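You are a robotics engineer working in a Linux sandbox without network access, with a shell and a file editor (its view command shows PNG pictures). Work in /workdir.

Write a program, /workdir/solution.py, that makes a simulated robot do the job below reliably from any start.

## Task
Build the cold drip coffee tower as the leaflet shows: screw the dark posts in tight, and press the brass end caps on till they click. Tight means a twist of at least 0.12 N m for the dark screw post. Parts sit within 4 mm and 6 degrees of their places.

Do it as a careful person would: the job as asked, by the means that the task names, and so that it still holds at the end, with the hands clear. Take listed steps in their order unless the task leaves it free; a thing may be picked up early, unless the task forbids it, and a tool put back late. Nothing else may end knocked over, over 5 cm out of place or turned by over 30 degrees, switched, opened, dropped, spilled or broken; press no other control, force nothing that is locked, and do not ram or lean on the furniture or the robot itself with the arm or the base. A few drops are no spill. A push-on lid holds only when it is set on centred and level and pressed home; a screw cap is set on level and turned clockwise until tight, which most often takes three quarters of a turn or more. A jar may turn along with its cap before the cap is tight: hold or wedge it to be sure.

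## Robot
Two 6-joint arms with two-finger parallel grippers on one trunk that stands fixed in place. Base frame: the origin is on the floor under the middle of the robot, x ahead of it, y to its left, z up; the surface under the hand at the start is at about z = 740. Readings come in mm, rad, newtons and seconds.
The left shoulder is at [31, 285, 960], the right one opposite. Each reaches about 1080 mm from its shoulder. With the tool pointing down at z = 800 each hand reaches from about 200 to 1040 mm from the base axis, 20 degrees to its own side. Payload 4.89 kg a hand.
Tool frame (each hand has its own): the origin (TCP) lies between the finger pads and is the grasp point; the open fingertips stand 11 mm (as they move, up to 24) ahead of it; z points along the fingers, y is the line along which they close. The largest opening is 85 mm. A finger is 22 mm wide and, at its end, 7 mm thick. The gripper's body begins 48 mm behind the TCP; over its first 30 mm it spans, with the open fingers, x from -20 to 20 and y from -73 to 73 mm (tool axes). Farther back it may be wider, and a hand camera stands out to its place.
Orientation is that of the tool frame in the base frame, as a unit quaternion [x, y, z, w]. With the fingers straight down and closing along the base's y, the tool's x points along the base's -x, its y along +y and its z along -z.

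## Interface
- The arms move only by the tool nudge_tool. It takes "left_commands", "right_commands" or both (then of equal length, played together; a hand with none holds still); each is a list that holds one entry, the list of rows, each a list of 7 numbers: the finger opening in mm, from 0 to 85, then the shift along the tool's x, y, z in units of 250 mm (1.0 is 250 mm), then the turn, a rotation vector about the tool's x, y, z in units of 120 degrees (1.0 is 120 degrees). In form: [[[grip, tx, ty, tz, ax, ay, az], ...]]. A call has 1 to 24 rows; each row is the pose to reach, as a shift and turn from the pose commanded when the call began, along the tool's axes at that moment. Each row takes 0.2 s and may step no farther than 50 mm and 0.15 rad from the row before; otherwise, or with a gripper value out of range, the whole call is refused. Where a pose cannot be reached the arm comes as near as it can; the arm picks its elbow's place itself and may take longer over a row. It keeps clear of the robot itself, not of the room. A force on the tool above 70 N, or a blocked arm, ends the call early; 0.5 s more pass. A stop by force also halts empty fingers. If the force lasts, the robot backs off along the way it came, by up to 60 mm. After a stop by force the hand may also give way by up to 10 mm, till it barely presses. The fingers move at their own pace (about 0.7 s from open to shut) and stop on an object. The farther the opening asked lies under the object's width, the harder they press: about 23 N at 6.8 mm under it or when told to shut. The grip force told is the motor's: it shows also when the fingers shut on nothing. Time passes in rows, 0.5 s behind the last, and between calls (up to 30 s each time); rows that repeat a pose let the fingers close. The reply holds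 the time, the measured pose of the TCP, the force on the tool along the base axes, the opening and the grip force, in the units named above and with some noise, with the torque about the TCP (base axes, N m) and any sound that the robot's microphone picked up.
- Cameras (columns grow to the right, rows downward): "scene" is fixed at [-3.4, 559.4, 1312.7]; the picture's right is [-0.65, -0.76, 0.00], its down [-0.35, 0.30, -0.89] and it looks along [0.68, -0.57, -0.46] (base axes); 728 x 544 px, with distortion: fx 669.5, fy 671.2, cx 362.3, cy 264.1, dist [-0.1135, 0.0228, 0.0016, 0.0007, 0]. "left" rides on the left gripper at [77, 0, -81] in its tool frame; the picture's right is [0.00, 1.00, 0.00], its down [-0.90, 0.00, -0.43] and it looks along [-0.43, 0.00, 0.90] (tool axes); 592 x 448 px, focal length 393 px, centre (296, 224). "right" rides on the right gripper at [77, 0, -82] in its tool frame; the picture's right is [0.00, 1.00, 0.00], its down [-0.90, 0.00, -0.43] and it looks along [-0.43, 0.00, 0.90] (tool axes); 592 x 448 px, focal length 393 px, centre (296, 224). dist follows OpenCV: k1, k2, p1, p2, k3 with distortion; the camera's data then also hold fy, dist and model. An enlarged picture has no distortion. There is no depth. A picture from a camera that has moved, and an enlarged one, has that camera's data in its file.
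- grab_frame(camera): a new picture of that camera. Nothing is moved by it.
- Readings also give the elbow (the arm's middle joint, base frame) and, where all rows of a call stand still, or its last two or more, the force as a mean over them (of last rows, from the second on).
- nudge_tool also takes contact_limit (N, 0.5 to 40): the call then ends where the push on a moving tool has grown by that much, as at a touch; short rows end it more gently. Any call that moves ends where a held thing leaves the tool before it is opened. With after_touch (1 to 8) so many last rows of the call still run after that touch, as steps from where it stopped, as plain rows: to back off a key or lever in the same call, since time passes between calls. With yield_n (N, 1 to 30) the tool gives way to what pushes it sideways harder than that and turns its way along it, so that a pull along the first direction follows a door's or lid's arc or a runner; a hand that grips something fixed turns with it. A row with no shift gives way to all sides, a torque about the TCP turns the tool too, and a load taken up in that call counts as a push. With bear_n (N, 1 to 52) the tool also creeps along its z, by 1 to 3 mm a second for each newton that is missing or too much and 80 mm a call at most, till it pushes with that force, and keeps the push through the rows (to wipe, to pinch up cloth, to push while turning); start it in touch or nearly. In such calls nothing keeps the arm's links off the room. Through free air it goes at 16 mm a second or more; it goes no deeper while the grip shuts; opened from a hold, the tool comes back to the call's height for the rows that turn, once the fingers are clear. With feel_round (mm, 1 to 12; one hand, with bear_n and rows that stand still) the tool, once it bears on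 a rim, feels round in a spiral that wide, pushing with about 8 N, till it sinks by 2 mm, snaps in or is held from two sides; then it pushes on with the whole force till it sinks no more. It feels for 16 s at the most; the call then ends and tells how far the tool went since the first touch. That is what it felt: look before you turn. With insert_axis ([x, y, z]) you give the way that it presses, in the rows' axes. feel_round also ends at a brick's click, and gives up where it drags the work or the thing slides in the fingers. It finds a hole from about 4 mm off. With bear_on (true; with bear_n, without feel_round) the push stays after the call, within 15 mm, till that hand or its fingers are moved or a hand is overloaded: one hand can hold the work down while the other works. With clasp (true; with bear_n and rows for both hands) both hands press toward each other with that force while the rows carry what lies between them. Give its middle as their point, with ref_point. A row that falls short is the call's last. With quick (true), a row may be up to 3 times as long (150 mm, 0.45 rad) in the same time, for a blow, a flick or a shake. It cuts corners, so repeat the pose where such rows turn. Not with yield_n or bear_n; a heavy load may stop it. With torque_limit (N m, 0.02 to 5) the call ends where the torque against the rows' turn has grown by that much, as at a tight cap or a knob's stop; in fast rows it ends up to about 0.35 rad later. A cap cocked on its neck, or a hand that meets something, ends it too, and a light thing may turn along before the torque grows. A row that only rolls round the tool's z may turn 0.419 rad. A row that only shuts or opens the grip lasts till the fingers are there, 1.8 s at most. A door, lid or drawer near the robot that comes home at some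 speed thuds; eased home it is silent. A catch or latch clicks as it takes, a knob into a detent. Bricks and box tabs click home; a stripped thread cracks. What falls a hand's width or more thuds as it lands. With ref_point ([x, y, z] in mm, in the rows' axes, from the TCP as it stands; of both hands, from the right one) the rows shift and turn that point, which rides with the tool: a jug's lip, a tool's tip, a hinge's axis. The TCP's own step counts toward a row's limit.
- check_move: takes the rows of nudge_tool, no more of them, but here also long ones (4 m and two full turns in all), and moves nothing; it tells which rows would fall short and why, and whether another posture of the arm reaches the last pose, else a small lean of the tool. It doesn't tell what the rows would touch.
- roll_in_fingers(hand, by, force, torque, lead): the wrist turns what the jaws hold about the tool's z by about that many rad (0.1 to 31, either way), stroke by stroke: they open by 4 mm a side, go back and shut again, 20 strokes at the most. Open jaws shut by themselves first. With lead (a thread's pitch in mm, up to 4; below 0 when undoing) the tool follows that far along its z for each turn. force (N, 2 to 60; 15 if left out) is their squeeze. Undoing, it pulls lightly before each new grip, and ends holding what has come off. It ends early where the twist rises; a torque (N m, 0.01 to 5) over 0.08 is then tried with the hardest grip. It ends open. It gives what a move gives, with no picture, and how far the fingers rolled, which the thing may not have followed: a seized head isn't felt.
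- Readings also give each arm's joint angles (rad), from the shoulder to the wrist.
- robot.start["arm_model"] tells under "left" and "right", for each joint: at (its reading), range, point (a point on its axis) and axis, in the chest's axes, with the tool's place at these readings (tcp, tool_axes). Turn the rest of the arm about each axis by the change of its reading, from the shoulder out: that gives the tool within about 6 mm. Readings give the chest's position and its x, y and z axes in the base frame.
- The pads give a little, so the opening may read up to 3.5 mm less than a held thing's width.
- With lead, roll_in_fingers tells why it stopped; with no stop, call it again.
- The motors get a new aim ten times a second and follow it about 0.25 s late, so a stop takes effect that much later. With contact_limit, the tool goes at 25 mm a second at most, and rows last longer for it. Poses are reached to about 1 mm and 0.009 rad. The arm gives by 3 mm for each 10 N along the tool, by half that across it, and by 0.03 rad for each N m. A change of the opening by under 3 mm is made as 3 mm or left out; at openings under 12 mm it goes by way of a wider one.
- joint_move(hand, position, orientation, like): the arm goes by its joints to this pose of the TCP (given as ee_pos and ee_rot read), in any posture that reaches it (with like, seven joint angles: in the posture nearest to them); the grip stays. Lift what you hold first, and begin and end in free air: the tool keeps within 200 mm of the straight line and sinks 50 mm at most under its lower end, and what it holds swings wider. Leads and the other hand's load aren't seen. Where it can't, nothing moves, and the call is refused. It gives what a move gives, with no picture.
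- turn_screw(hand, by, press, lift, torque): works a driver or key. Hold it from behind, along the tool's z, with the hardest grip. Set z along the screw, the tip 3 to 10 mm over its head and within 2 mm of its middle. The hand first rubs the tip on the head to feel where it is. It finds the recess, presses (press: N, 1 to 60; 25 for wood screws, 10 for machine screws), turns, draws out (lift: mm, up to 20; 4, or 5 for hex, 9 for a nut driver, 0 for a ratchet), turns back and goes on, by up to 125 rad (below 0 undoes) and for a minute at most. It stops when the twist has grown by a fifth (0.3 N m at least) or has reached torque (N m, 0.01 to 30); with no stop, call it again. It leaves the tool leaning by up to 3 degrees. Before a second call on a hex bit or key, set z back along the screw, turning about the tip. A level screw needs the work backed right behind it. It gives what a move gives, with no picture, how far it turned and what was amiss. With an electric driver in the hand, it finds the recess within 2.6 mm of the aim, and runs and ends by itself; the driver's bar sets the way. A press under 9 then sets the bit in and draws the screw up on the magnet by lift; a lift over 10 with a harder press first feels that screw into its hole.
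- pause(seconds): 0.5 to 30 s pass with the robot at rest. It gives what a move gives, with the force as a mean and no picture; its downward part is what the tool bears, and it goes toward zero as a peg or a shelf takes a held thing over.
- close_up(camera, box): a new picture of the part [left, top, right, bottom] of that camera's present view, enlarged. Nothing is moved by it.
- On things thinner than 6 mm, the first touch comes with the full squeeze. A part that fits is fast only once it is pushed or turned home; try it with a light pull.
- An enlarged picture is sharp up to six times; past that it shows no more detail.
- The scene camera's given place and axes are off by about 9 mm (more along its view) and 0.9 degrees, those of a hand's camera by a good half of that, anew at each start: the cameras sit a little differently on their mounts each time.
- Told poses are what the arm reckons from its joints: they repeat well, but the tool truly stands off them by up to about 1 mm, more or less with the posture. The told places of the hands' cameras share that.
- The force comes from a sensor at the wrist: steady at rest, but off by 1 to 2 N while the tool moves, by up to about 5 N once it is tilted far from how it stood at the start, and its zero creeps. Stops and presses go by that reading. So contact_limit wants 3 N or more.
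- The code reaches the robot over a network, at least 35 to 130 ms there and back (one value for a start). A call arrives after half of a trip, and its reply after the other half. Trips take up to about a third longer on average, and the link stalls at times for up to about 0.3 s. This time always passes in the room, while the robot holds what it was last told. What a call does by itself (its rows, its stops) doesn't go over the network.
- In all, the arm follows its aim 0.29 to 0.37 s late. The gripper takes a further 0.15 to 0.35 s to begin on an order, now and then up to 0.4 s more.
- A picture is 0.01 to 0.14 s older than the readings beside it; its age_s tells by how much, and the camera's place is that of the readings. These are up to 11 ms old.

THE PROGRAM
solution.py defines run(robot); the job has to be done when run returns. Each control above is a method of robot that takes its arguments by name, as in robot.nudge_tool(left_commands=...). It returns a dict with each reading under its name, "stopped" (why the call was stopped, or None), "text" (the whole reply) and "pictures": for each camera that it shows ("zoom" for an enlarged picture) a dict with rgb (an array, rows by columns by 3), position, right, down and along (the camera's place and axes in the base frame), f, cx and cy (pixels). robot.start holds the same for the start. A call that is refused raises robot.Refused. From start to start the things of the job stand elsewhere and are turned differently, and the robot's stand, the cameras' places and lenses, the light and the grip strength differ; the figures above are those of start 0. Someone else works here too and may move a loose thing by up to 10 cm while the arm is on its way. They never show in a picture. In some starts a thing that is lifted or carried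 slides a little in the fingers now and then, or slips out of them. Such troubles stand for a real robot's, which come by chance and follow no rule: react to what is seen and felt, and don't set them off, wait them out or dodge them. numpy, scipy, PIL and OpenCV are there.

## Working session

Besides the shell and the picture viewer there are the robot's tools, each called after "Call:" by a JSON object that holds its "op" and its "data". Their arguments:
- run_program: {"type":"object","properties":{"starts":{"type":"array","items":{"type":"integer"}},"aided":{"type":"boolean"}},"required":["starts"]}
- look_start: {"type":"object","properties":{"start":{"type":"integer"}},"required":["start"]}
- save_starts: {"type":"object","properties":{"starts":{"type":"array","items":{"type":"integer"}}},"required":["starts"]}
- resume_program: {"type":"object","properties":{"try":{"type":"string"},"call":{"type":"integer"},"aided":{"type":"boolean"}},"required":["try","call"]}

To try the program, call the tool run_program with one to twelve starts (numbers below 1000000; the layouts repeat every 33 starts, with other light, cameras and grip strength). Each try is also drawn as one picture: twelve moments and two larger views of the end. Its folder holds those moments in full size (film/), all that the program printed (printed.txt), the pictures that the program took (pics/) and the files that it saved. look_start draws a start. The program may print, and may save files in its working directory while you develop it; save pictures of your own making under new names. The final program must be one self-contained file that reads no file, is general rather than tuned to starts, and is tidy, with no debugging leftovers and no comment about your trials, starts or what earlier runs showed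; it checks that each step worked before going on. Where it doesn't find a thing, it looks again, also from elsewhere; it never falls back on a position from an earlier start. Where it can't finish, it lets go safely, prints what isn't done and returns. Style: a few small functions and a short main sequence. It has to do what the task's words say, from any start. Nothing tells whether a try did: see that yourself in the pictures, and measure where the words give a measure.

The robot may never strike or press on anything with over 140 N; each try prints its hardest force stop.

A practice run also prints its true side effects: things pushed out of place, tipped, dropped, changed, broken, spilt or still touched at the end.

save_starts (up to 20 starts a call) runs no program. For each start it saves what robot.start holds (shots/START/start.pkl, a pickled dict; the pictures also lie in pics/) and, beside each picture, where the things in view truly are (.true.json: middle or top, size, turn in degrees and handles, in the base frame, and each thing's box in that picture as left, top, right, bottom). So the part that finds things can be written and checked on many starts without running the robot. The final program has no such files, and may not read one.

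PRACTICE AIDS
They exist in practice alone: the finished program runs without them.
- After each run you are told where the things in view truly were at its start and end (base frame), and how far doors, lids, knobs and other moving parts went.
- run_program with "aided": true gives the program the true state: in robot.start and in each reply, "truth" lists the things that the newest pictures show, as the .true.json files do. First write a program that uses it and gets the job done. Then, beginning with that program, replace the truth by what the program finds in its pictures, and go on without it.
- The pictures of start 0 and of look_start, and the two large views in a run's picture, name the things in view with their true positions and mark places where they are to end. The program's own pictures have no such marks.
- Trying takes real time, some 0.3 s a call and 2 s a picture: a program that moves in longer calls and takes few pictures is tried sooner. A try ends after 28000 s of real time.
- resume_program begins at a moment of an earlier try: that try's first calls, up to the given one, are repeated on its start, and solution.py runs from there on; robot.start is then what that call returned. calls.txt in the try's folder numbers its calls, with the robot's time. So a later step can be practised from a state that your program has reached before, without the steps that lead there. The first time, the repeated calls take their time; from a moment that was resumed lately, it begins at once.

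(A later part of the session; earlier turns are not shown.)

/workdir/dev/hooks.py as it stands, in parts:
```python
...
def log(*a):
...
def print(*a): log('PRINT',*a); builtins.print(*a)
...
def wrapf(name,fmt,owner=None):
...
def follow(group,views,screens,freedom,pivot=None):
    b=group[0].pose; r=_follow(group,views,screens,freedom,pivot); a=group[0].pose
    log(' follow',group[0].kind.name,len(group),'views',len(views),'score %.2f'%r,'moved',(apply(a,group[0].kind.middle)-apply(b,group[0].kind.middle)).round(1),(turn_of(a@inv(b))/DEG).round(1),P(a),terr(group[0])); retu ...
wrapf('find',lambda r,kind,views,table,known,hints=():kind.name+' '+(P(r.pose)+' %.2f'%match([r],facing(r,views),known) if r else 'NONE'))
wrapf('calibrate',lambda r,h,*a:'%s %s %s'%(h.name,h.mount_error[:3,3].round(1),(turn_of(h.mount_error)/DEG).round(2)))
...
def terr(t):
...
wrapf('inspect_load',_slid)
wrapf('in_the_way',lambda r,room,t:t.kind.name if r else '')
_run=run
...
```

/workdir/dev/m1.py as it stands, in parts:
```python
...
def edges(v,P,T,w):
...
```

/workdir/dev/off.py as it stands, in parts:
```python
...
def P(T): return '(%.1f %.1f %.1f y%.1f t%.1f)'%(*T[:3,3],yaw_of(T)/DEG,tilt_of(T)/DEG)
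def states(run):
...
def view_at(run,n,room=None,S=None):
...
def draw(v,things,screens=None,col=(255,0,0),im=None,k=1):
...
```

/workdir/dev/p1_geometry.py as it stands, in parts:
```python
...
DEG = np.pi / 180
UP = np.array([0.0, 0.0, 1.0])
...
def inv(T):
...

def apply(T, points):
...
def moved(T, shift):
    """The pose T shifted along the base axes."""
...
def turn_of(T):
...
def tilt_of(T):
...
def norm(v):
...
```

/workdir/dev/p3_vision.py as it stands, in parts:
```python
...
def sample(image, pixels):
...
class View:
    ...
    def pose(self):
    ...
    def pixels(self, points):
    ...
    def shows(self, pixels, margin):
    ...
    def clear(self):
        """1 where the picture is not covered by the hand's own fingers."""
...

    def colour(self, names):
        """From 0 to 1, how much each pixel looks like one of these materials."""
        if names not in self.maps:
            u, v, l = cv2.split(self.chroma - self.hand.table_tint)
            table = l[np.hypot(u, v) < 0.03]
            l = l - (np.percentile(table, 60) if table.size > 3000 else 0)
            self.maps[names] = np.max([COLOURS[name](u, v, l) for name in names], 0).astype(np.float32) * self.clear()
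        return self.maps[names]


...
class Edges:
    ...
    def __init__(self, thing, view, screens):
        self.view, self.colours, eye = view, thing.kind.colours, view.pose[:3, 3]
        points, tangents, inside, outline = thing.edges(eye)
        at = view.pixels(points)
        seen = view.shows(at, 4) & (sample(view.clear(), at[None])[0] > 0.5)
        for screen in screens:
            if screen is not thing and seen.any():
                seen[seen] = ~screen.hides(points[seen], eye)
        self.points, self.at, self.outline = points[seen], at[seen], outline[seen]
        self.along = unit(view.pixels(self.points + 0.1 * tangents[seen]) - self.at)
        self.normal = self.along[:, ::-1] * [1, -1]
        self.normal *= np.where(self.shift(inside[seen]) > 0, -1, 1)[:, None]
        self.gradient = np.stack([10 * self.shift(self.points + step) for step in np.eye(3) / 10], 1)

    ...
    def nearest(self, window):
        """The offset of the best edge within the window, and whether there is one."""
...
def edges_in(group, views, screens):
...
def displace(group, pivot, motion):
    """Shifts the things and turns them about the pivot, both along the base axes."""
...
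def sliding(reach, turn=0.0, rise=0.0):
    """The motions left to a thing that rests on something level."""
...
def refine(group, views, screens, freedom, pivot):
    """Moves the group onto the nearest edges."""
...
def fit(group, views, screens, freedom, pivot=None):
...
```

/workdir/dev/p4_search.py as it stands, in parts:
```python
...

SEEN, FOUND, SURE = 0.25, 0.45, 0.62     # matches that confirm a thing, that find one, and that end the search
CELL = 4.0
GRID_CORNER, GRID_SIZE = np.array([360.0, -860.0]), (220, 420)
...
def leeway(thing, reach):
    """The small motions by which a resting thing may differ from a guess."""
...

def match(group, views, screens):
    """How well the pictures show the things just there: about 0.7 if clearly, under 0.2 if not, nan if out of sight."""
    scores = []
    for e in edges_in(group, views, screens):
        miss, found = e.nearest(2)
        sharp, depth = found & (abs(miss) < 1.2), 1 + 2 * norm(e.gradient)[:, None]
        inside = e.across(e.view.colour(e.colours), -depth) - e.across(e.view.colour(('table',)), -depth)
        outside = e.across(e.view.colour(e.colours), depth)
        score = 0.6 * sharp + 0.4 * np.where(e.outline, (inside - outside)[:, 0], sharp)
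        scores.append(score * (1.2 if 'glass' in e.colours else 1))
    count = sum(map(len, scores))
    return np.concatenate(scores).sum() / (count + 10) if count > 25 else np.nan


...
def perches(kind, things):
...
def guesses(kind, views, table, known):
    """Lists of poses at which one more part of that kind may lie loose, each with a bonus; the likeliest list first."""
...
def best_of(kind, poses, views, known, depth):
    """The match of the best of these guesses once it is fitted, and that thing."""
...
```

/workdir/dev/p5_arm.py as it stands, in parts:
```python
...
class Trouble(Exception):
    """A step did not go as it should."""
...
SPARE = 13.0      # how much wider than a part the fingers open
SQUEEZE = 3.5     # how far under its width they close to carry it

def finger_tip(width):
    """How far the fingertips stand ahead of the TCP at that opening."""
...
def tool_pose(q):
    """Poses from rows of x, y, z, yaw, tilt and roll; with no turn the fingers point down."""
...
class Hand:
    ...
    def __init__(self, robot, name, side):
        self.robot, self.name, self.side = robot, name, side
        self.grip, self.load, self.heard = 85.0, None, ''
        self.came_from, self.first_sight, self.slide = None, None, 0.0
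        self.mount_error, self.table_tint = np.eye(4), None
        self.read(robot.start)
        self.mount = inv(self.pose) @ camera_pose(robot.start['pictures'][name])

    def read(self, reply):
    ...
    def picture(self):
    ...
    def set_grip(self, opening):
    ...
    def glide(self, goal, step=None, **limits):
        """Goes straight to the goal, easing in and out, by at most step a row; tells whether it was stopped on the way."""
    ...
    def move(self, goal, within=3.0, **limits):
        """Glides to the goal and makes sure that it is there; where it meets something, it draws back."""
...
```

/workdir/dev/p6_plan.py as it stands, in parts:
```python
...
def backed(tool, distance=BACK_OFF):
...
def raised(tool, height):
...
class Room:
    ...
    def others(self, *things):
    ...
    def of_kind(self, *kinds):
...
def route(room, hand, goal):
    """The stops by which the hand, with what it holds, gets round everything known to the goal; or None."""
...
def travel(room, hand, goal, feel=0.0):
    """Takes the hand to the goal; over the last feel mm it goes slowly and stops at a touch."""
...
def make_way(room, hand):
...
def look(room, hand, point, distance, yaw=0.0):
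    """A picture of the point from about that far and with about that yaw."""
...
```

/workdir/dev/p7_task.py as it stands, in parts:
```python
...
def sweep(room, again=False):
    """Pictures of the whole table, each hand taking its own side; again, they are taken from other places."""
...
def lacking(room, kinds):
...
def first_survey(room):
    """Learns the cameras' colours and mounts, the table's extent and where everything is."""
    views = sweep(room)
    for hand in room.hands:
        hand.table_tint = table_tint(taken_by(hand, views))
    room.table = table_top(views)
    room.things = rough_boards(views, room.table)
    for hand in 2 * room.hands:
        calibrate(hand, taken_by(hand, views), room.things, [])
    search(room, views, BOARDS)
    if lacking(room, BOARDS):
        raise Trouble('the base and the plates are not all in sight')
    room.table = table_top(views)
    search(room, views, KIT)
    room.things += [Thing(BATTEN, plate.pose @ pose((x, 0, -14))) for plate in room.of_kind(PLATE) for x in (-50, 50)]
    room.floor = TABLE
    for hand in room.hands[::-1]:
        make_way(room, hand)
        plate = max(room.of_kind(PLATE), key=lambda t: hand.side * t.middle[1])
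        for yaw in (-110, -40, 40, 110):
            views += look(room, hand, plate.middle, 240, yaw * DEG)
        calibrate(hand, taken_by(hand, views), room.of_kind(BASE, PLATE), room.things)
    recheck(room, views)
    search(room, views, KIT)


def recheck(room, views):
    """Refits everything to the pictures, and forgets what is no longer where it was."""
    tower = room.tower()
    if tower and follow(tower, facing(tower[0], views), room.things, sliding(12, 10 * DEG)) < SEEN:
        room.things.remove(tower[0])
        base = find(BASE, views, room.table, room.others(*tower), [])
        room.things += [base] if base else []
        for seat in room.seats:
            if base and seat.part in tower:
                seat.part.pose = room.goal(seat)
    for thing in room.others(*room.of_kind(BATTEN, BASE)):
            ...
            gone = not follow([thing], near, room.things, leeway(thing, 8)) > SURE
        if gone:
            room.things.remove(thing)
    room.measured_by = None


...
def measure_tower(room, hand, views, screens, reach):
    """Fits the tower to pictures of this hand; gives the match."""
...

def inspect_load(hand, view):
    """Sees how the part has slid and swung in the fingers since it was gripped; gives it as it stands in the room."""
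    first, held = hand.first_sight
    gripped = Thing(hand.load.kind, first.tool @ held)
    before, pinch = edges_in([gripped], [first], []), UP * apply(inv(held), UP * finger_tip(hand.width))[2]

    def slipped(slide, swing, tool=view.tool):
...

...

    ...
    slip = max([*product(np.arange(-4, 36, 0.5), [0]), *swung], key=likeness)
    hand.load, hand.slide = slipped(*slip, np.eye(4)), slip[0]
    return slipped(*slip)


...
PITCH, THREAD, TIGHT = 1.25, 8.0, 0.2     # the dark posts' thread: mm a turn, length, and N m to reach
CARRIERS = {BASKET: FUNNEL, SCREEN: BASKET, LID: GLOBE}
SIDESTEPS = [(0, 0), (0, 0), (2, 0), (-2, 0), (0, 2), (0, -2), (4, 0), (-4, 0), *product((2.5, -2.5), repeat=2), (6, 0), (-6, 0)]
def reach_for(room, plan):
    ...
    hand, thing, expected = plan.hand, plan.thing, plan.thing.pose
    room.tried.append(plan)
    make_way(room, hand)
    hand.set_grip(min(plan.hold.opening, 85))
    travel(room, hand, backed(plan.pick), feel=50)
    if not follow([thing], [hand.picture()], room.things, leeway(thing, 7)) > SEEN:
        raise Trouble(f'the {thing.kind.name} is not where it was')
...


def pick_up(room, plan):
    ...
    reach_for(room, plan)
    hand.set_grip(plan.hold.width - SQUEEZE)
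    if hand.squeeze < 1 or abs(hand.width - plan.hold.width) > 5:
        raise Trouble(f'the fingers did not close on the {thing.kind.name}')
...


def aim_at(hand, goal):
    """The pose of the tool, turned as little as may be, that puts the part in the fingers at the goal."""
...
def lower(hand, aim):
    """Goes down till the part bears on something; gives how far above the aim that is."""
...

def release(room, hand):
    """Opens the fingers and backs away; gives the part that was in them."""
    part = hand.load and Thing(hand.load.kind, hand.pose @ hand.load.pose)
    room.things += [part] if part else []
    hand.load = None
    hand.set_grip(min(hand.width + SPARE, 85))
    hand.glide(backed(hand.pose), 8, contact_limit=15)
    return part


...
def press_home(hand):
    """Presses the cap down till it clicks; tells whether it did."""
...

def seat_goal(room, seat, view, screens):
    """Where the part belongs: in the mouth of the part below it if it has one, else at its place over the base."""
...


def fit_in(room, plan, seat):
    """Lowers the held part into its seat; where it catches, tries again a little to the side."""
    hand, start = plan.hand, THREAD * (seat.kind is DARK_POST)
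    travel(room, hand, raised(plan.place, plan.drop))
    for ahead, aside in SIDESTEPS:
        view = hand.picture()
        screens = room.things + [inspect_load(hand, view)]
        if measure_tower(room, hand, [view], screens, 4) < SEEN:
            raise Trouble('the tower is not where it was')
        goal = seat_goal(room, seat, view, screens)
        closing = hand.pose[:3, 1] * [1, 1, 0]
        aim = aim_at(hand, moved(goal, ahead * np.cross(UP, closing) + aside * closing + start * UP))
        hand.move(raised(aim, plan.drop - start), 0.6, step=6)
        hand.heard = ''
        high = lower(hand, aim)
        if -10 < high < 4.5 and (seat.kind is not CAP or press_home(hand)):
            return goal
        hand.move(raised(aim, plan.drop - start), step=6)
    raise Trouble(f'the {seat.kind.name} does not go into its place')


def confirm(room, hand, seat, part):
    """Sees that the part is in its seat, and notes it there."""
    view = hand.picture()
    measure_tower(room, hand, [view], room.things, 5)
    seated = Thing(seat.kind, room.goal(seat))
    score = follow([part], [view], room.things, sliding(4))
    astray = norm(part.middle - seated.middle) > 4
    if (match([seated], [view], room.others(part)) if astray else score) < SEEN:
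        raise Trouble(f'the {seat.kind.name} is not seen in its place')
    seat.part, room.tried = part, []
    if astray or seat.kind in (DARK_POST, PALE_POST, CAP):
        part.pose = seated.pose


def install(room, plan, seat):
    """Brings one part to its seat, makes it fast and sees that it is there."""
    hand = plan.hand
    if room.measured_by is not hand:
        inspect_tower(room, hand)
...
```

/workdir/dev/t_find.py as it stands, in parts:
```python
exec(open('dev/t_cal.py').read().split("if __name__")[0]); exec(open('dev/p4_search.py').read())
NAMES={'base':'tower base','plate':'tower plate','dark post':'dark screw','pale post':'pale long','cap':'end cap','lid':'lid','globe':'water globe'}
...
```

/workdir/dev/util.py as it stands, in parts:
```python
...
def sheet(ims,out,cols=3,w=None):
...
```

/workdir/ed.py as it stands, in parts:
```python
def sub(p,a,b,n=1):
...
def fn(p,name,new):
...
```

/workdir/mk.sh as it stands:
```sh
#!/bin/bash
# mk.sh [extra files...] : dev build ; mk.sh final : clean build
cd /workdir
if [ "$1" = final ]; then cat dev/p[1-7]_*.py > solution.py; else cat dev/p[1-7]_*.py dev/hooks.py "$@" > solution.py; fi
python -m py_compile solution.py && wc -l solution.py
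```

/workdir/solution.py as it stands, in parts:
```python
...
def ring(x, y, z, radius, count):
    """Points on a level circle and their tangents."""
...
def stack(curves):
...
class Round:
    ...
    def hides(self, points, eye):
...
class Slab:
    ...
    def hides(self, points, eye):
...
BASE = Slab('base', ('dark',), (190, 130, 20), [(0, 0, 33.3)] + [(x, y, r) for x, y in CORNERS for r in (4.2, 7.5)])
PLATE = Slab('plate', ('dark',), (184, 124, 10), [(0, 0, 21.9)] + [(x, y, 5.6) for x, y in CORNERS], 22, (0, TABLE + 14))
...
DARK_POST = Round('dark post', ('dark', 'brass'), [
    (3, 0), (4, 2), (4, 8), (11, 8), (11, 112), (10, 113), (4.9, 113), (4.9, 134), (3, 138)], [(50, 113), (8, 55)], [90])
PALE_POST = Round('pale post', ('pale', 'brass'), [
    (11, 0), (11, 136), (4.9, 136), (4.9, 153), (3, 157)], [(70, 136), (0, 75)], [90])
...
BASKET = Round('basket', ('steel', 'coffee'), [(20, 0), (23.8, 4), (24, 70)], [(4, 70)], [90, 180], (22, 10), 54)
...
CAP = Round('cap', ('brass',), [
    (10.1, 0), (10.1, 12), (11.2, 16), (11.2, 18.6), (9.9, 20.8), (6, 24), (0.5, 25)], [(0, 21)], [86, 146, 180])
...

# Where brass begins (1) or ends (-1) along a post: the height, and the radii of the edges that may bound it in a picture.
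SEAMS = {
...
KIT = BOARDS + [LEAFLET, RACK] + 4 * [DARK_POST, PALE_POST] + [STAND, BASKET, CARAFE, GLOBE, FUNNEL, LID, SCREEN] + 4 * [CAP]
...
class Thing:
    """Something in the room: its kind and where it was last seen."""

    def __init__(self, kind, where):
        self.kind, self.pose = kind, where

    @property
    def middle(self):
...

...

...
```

View /workdir/pics/v.png

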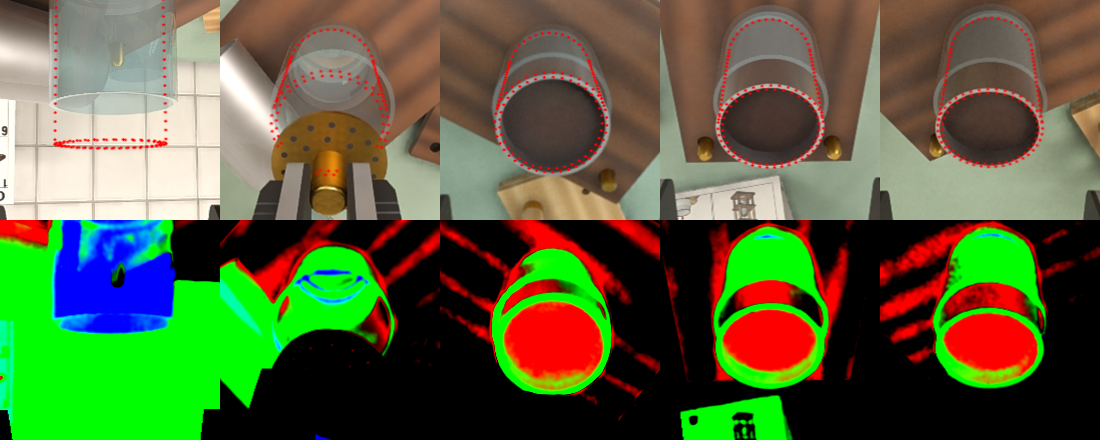

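```bash
cd /workdir && cp -r dev /tmp/dev_020 && cat > /tmp/e.py <<'E'
import sys; sys.path.insert(0,'/workdir')
from ed import *
# --- kinds
sub('p2_kinds.py','''    """Something in the room: its kind and where it was last seen."""

    def __init__(self, kind, where):
        self.kind, self.pose = kind, where
''','''    """Something in the room: its kind and where it was last seen. What is doubted has to be found anew."""

    def __init__(self, kind, where):
        self.kind, self.pose, self.doubted = kind, where, False
''')
sub('p2_kinds.py','''# Where brass begins''','''COFFEE = stack([ring(0, 0, 60.5, radius, 20) for radius in (6, 14)])[0]     # points on the coffee in the basket

# Where brass begins''')
# --- vision
sub('p3_vision.py','''    def colour(self, names):''','''    def sees(self, points, screens):
        """Which of the points are in the picture, with no finger and none of these things before them."""
        at, eye = self.pixels(points), self.pose[:3, 3]
        seen = self.shows(at, 4) & (sample(self.clear(), at[None])[0] > 0.5)
        for screen in screens:
            if seen.any():
                seen[seen] = ~screen.hides(points[seen], eye)
        return seen

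    def colour(self, names):''')
sub('p3_vision.py','''        self.view, self.colours, eye = view, thing.kind.colours, view.pose[:3, 3]
        points, tangents, inside, outline = thing.edges(eye)
        at = view.pixels(points)
        seen = view.shows(at, 4) & (sample(view.clear(), at[None])[0] > 0.5)
        for screen in screens:
            if screen is not thing and seen.any():
                seen[seen] = ~screen.hides(points[seen], eye)
        self.points, self.at, self.outline = points[seen], at[seen], outline[seen]
''','''        self.view, self.colours = view, thing.kind.colours
        points, tangents, inside, outline = thing.edges(view.pose[:3, 3])
        seen = view.sees(points, [screen for screen in screens if screen is not thing])
        self.points, self.at, self.outline = points[seen], view.pixels(points[seen]), outline[seen]
''')
# --- search
sub('p4_search.py','''def match(group, views, screens):''','''def coffee_shown(basket, view, screens):
    """For each point of the coffee that should be in sight: 1 if the picture shows it, -1 if not."""
    points = apply(basket.pose, COFFEE)
    return 2 * sample(view.colour(('coffee',)), view.pixels(points)[None])[0, view.sees(points, [basket, *screens])] - 1


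def match(group, views, screens):''')
sub('p4_search.py','''    scores = []
    for e in edges_in(group, views, screens):
        miss, found = e.nearest(2)''','''    scores = [coffee_shown(thing, view, screens) for thing in group if thing.kind is BASKET for view in views]
    for e in edges_in(group, views, screens):
        miss, found = e.nearest(2)''')
fn('p4_search.py','find','''
def find(kind, views, table, known, hints, enough=SURE):
    """One more part of that kind than those known, or None if the pictures show none; hints are places made for it."""
    score, best = best_of(kind, hints + perches(kind, known), views, known, np.inf)
    best_score, best = (score + 0.12, best) if score > FOUND else (FOUND, None)
    for bonus, poses in guesses(kind, views, table, known) if best_score < enough else ():
        score, thing = best_of(kind, poses, views, known, 4)
        best_score, best = (score + bonus, thing) if score + bonus > best_score else (best_score, best)
        if best_score > enough:
            break
    return best
''')
# --- task
fn('p7_task.py','search','''
def seek(room, views, kinds, enough=SURE):
    """Finds in these pictures the things that are not known yet."""
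    hints = [room.goal(seat) for seat in room.seats if room.of_kind(BASE) and seat.part not in room.things]
    for kind in lacking(room, kinds):
        thing = find(kind, views, room.table, room.things, hints[:1], enough)
        room.things += [thing] if thing else []


def search(room, views, kinds):
    """Seeks them, with more pictures from other places if these don't show them all."""
    seek(room, views, kinds)
    if lacking(room, kinds):
        views += sweep(room, again=True)
        seek(room, views, kinds)


def close_looks(room, thing):
    """Pictures of the thing from near and from three sides."""
    hand = max(room.hands, key=lambda h: h.side * thing.middle[1])
    make_way(room, hand)
    hand.set_grip(85)
    return [view for yaw in (-75, 0, 75) for view in look(room, hand, thing.middle, 190 + thing.kind.size, yaw * DEG)]


def search_closely(room, views):
    """Searches for what is lacking, then makes sure from near how each part that it has found lies."""
    known, visited = list(room.things), []
    search(room, views, KIT)
    for _ in range(3):
        unsure = [t for t in room.others(*known) if isinstance(t.kind, Round)
                  and all(norm(t.middle - place) > 40 for place in visited)]
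        for thing in unsure:
            views += close_looks(room, thing)
            visited.append(thing.middle)
        if unsure:
            room.things = room.others(*unsure)
            seek(room, views, KIT, CERTAIN)
''')
sub('p4_search.py','''SEEN, FOUND, SURE = 0.25, 0.45, 0.62     # matches that confirm a thing, that find one, and that end the search
''','''# Matches that confirm a thing, that find one, that end a quick search and that end a thorough one.
SEEN, FOUND, SURE, CERTAIN = 0.25, 0.45, 0.62, 0.82
''')
sub('p7_task.py','''    recheck(room, views)
    search(room, views, KIT)
''','''    recheck(room, views)
    search_closely(room, views)
''',2)
sub('p7_task.py','''        if gone:
            room.things.remove(thing)''','''        if gone or thing.doubted:
            room.things.remove(thing)''')
sub('p7_task.py','''    room.tried.append(plan)
    make_way(room, hand)''','''    room.tried.append(plan)
    thing.doubted = True
    make_way(room, hand)''')
sub('p7_task.py','''leeway(thing, 7)) > SEEN:''','''leeway(thing, 7)) > (FOUND if len(room.tried) < 4 else SEEN):''')
sub('p7_task.py','''    hand.set_grip(plan.hold.width - SQUEEZE)
''','''    hand.levered = abs(pinch_height(plan.hold.tool, plan.hold.width) - thing.kind.middle[2]) * np.sin(tilt_of(thing.pose)) > 8
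    hand.set_grip(plan.hold.width - SQUEEZE * (1 + hand.levered))
''')
sub('p5_arm.py','''SQUEEZE = 3.5     # how far under its width they close to carry it''','''SQUEEZE = 3.5     # how far under its width they close to carry it; twice that where its weight could swing it round''')
sub('p5_arm.py','''self.came_from, self.first_sight, self.slide = None, None, 0.0''','''self.came_from, self.first_sight, self.slide, self.levered = None, None, 0.0, False''')
sub('p7_task.py','''def inspect_load(hand, view):
    """Sees how the part has slid and swung in the fingers since it was gripped; gives it as it stands in the room."""
''','''def pinch_height(tool, width):
    """The height along a part at which the fingertips are, given the tool's pose in the part's frame."""
    return apply(tool, UP * finger_tip(width))[2]


def slide_of(hand, view):
    """The part in the fingers as it has slid along itself since it was gripped, and how far that is."""
''')
sub('p7_task.py','''UP * apply(inv(held), UP * finger_tip(hand.width))[2]''','''UP * pinch_height(inv(held), hand.width)''')
sub('p7_task.py','''    hand.load, hand.slide = slipped(*slip, np.eye(4)), slip[0]
    return slipped(*slip)
''','''    return slipped(*slip), slip[0]


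def swing_of(part, view):
    """The part in the fingers as it has swung about the line between the pads, and by what angle."""
    x, y, z = view.tool[:3, :3].T
    pivot, freedom = apply(view.tool, UP * 10), np.array([[*10 * x, 0, 0, 0], [*10 * z, 0, 0, 0], [0, 0, 0, *4 * DEG * y]])
    best_score, best = max(SEEN, match([part], [view], [])) + 0.15, part
    for angle in np.arange(-66, 67, 6) * DEG:
        guess = copy(part)
        displace([guess], pivot, np.r_[0, 0, 0, angle * y])
        score = follow([guess], [view], [], freedom, pivot)
        best_score, best = (score, guess) if score > best_score else (best_score, best)
    return best, norm(turn_of(best.pose @ inv(part.pose)))


def inspect_load(hand, view):
    """Sees how the part sits in the fingers now; gives it as it stands in the room."""
    part, hand.slide = slide_of(hand, view)
    part, swing = swing_of(part, view) if hand.levered else (part, 0)
    hand.load = Thing(part.kind, inv(view.tool) @ part.pose)
    if swing > 12 * DEG:
        raise Trouble(f'the {part.kind.name} has swung round in the fingers')
    return part
''')
fn('p7_task.py','release','''
def release(room, hand):
    """Opens the fingers and backs away."""
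    if hand.load:
        room.things.append(Thing(hand.load.kind, hand.pose @ hand.load.pose))
        room.things[-1].doubted, hand.load = True, None
    hand.set_grip(min(hand.width + SPARE, 85))
    hand.glide(backed(hand.pose), 8, contact_limit=15)
''')
fn('p7_task.py','seat_goal','''
def seat_goal(room, seat, view, load):
    """Where the part belongs: in the mouth of the part below it if it has one, else at its place over the base."""
    goal = room.goal(seat)
    for below in room.of_kind(CARRIERS.get(seat.kind)):
        seen = copy(below)
        follow([seen], [view], room.others(below) + [load], sliding(2.5))
        goal = moved(goal, [*(seen.middle - goal[:3, 3])[:2], 0])
    return goal
''')
fn('p7_task.py','fit_in','''
def fit_in(room, plan, seat):
    """Lowers the held part into its seat; where it catches, tries again a little to the side."""
    hand, start, heights = plan.hand, THREAD * (seat.kind is DARK_POST), []
    travel(room, hand, raised(plan.place, plan.drop))
    for ahead, aside in SIDESTEPS:
        view = hand.picture()
        load = inspect_load(hand, view)
        if seat.kind is not PLATE and measure_tower(room, hand, [view], room.things + [load], 4) < SEEN:
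            raise Trouble('the tower is not where it was')
        goal = seat_goal(room, seat, view, load)
        closing = hand.pose[:3, 1] * [1, 1, 0]
        aim = aim_at(hand, moved(goal, ahead * np.cross(UP, closing) + aside * closing + start * UP))
        hand.move(raised(aim, plan.drop - start), 0.6, step=6)
        hand.heard = ''
        heights.append(lower(hand, aim))
        if -10 < heights[-1] < 4.5 and (seat.kind is not CAP or press_home(hand)):
            return goal
        hand.move(raised(aim, plan.drop - start), step=6)
        if heights.count(-np.inf) == 3:
            for below in room.of_kind(CARRIERS.get(seat.kind)):
                below.doubted = True
            break
    raise Trouble(f'the {seat.kind.name} does not go into its place')
''')
fn('p7_task.py','confirm','''
def confirm(room, hand, seat, part):
    """Sees that the part is in its seat, from above too if the first picture leaves a doubt, and notes it there."""
    views = [hand.picture()]
    measure_tower(room, hand, views, room.things, 5)
    seated = Thing(seat.kind, room.goal(seat))
    if not follow([part], views, room.things, sliding(4)) > 0.55:
        part.pose = seated.pose
        views += look(room, hand, part.middle, 190 + part.kind.size)
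        follow([part], views, room.things, sliding(4))
    astray = norm(part.middle - seated.middle) > 4
    part.doubted = not match([seated if astray else part], views, room.others(part)) > 0.33
    if part.doubted:
        raise Trouble(f'the {seat.kind.name} is not seen in its place')
    seat.part, room.tried = part, []
    if astray or seat.kind in (DARK_POST, PALE_POST, CAP):
        part.pose = seated.pose
''')
sub('hooks.py',"wrapf('find',lambda r,kind,views,table,known,hints=():","wrapf('find',lambda r,kind,views,table,known,*a:")
sub('hooks.py',"wrapf('in_the_way'","wrapf('swing_of',lambda r,p,v:'%.0f match %.2f -> %.2f %s'%(r[1]/DEG,match([p],[v],[]),match([r[0]],[v],[]),terr(r[0])))\nwrapf('in_the_way'")
sub('hooks.py'''.strip("'"),"    log(' follow',","    if screens or not _S['room'].hands[0].load and not _S['room'].hands[1].load: log(' follow',")
E
python /tmp/e.py && ./mk.sh && cat > dev/t_b.py <<'E'
exec(open('/workdir/dev/off.py').read())
for run,ns in (('020_start20',(451,517,522,661)),('020_start23',(509,)),('020_start8',(454,)),('020_start14',(372,))):
    S=states('runs/'+run)
    for n in ns:
        room,v=view_at('runs/'+run,n,None,S); b=room.of_kind(BASKET)[0]
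        b.pose=room.goal([s for s in room.seats if s.kind is BASKET][0])
        L=[Thing(v.hand.load.kind,v.tool@v.hand.load.pose)] if v.hand.load else []
        print(run,n,'%.2f'%follow([b],[v],room.things+L,sliding(4)))
run='runs/020_start20'; S=states(run)
for n in (436,443):
    room,v=view_at(run,n,None,S); p=Thing(BASKET,v.tool@v.hand.load.pose); t=time.time(); q,a=swing_of(p,v); print(n,a/DEG,match([p],[v],[]),match([q],[v],[]),q.middle-p.middle,time.time()-t)
E
python dev/t_b.py
```

```text
1801 solution.py
020_start20 451 0.14
020_start20 517 0.19
020_start20 522 0.22
020_start20 661 0.03
020_start23 509 0.60
020_start8 454 0.65
020_start14 372 0.64
436 12.02067181965709 0.31366120469374736 0.48269231084447645 [ 0.02392845  0.03434854 -2.74813639] 0.4330563545227051
443 37.56171167428703 0.26165401128431165 0.7717646133452787 [19.59134746  4.14013422  5.32573133] 0.4347374439239502
```

```bash
cd /workdir && cat > dev/t_b.py <<'E'
exec(open('/workdir/dev/off.py').read())
run='runs/020_start20'; S=states(run); ims=[]
for n in (436,443):
    room,view=view_at(run,n,None,S); part=Thing(BASKET,view.tool@view.hand.load.pose)
    x, y, z = view.tool[:3, :3].T
    pivot, freedom = apply(view.tool, UP * 10), np.array([[*10 * x, 0, 0, 0], [*10 * z, 0, 0, 0], [0, 0, 0, *4 * DEG * y]])
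    for angle in np.arange(-18, 50, 6) * DEG:
        guess = copy(part); displace([guess], pivot, np.r_[0, 0, 0, angle * y]); s=follow([guess], [view], [], freedom, pivot)
        print(n,'%.0f %.2f %.1f'%(angle/DEG,s,turn_of(guess.pose@inv(part.pose))@y/DEG),((guess.middle-part.middle)@view.tool[:3,:3]).round(1))
    ims+=[draw(view,[part]),draw(view,[swing_of(part,view)[0]])]
sheet(ims,'pics/v.png',4,450)
E
python dev/t_b.py
```

```text
436 -18 0.12 -18.0 [-6.2  0.   8.3]
436 -12 0.12 -12.0 [-3.8  0.   5.8]
436 -6 0.03 -6.0 [-1.8 -0.   3. ]
436 0 0.33 -0.4 [-0.1 -0.  -0.7]
436 6 0.35 1.7 [-0.  -0.  -0.2]
436 12 0.41 7.8 [-1.1 -0.   1.6]
436 18 0.48 12.0 [-1.3 -0.   2.4]
436 24 0.30 19.3 [ 2.2 -0.  -1. ]
436 30 0.22 30.0 [  3.7   0.  -16.8]
436 36 0.15 36.0 [  3.4   0.  -20.2]
436 42 0.14 42.0 [  2.7  -0.  -23.6]
436 48 0.12 48.0 [  1.7   0.  -27. ]
443 -18 0.45 -23.0 [-17.1   0.   14.6]
443 -12 0.39 -16.4 [-15.7   0.    2.2]
443 -6 0.40 -9.6 [-8.4 -0.  -1.8]
443 0 0.36 -2.4 [-7.6 -0.   5.7]
443 6 0.31 1.7 [-7.9  0.   7.3]
443 12 0.22 12.0 [ 2.5 -0.  -6.5]
443 18 0.29 16.4 [ -5.4  -0.  -18.8]
443 24 0.29 22.4 [ -1.9  -0.  -21.8]
443 30 0.22 30.0 [  3.7  -0.  -16.8]
443 36 0.27 40.2 [ -4.1  -0.  -25.8]
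443 42 0.19 42.0 [  2.7  -0.  -23.6]
443 48 0.25 48.0 [  1.7  -0.  -27. ]
```

View /workdir/pics/v.png

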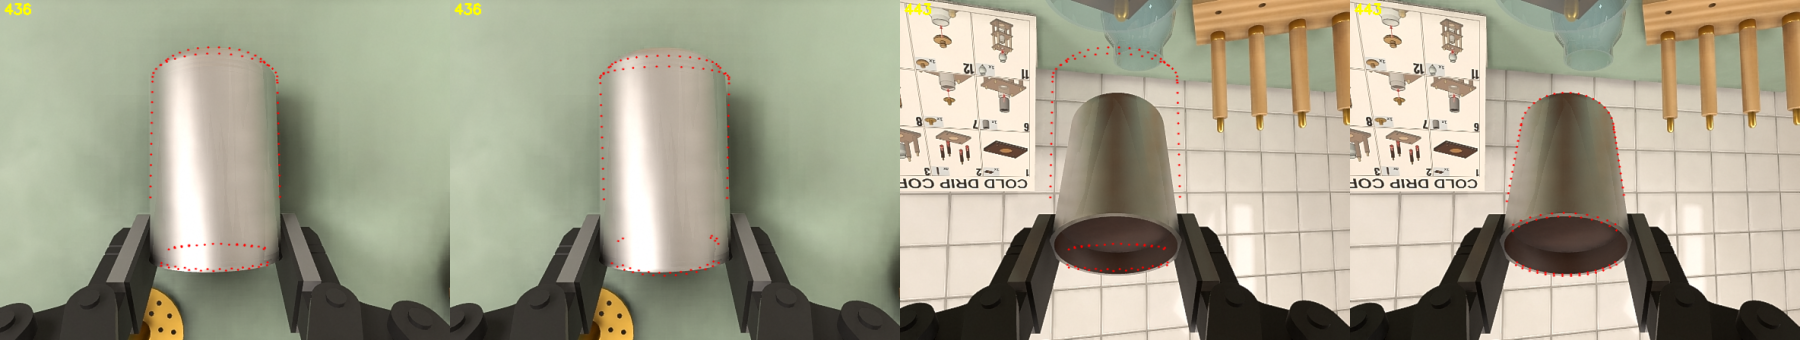

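```bash
cd /workdir && cat > /tmp/e.py <<'E'
import sys; sys.path.insert(0,'/workdir')
from ed import *
fn('p7_task.py','swing_of','''
def swing_of(part, view):
    """The part as it has swung or shifted between the pads, if the picture clearly shows that, and by what angle."""
    x, y, z = view.tool[:3, :3].T
    pivot, none = apply(view.tool, UP * 10), np.zeros(3)
    freedom = np.array([[*10 * x, *none], [*10 * z, *none], [*none, *4 * DEG * y], [*y, *none]])
    guesses = [copy(part) for _ in range(23)]
    for guess, angle in zip(guesses, np.linspace(-66, 66, 23) * DEG):
        displace([guess], pivot, np.r_[none, angle * y])
        fit([guess], [view], [], freedom, pivot)
    unmoved = copy(part)
    refine([unmoved], [view], [], freedom / [[10], [10], [4], [1]], pivot)
    best = max(guesses, key=lambda guess: np.nan_to_num(match([guess], [view], [])))
    best = best if match([best], [view], []) > max(0.35, match([unmoved], [view], [])) + 0.15 else part
    return best, norm(turn_of(best.pose @ inv(part.pose)))
''')
E
python /tmp/e.py; cat > dev/t_b.py <<'E'
exec(open('/workdir/dev/off.py').read())
run='runs/020_start20'; S=states(run)
for n in (436,443):
    room,v=view_at(run,n,None,S); p=Thing(BASKET,v.tool@v.hand.load.pose); t=time.time(); q,a=swing_of(p,v); print(n,a/DEG,match([p],[v],[]),match([q],[v],[]),q.middle-p.middle,time.time()-t)
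E
python dev/t_b.py
cat > dev/x_tumble.py <<'E'


# dev: before it is built in, each chosen part is dropped once somewhere along its carry
_fit_in=fit_in
_D={'rng':None,'done':set()}
def fit_in(room,plan,seat):
    if _D['rng'] is None: _D['rng']=np.random.default_rng(int(os.getcwd().split('start')[-1])+int(os.path.basename(os.getcwd())[:3])); _D['who']=set(_D['rng'].choice(20,int(open('/workdir/dev/tumble.txt').read()),replace=False))
    k=room.seats.index(seat); h=plan.hand
    if k in _D['who'] and k not in _D['done']:
        _D['done'].add(k); rng=_D['rng']; stops=route(room,h,raised(plan.place,plan.drop))
        if stops is not None:
            S=np.array(stops); d=np.r_[0,np.cumsum(norm(np.diff(S[:,:3],axis=0))+1e-3)]; s=d[-1]*rng.uniform(0,1)**2
            for q in S[1:][d[1:]<s]: h.move(tool_pose(q[None])[0],5.)
            h.move(tool_pose(np.array([[np.interp(s,d,c) for c in S.T]]))[0],5.)
            log('TUMBLE',seat.kind.name,P(h.pose@h.load.pose)); h.set_grip(min(85,h.width+1.5)); h.set_grip(min(85,h.width+5))
    return _fit_in(room,plan,seat)
E
echo 5 > dev/tumble.txt; ./mk.sh dev/x_tumble.py
```

```text
436 1.303298219237868e-15 0.31366120469374736 0.31366120469374736 [0. 0. 0.] 0.4227445125579834
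443 37.56359406377981 0.26165401128431165 0.8077815278842393 [19.54145726  4.32288286  5.32472594] 0.4433770179748535
1820 solution.py
```

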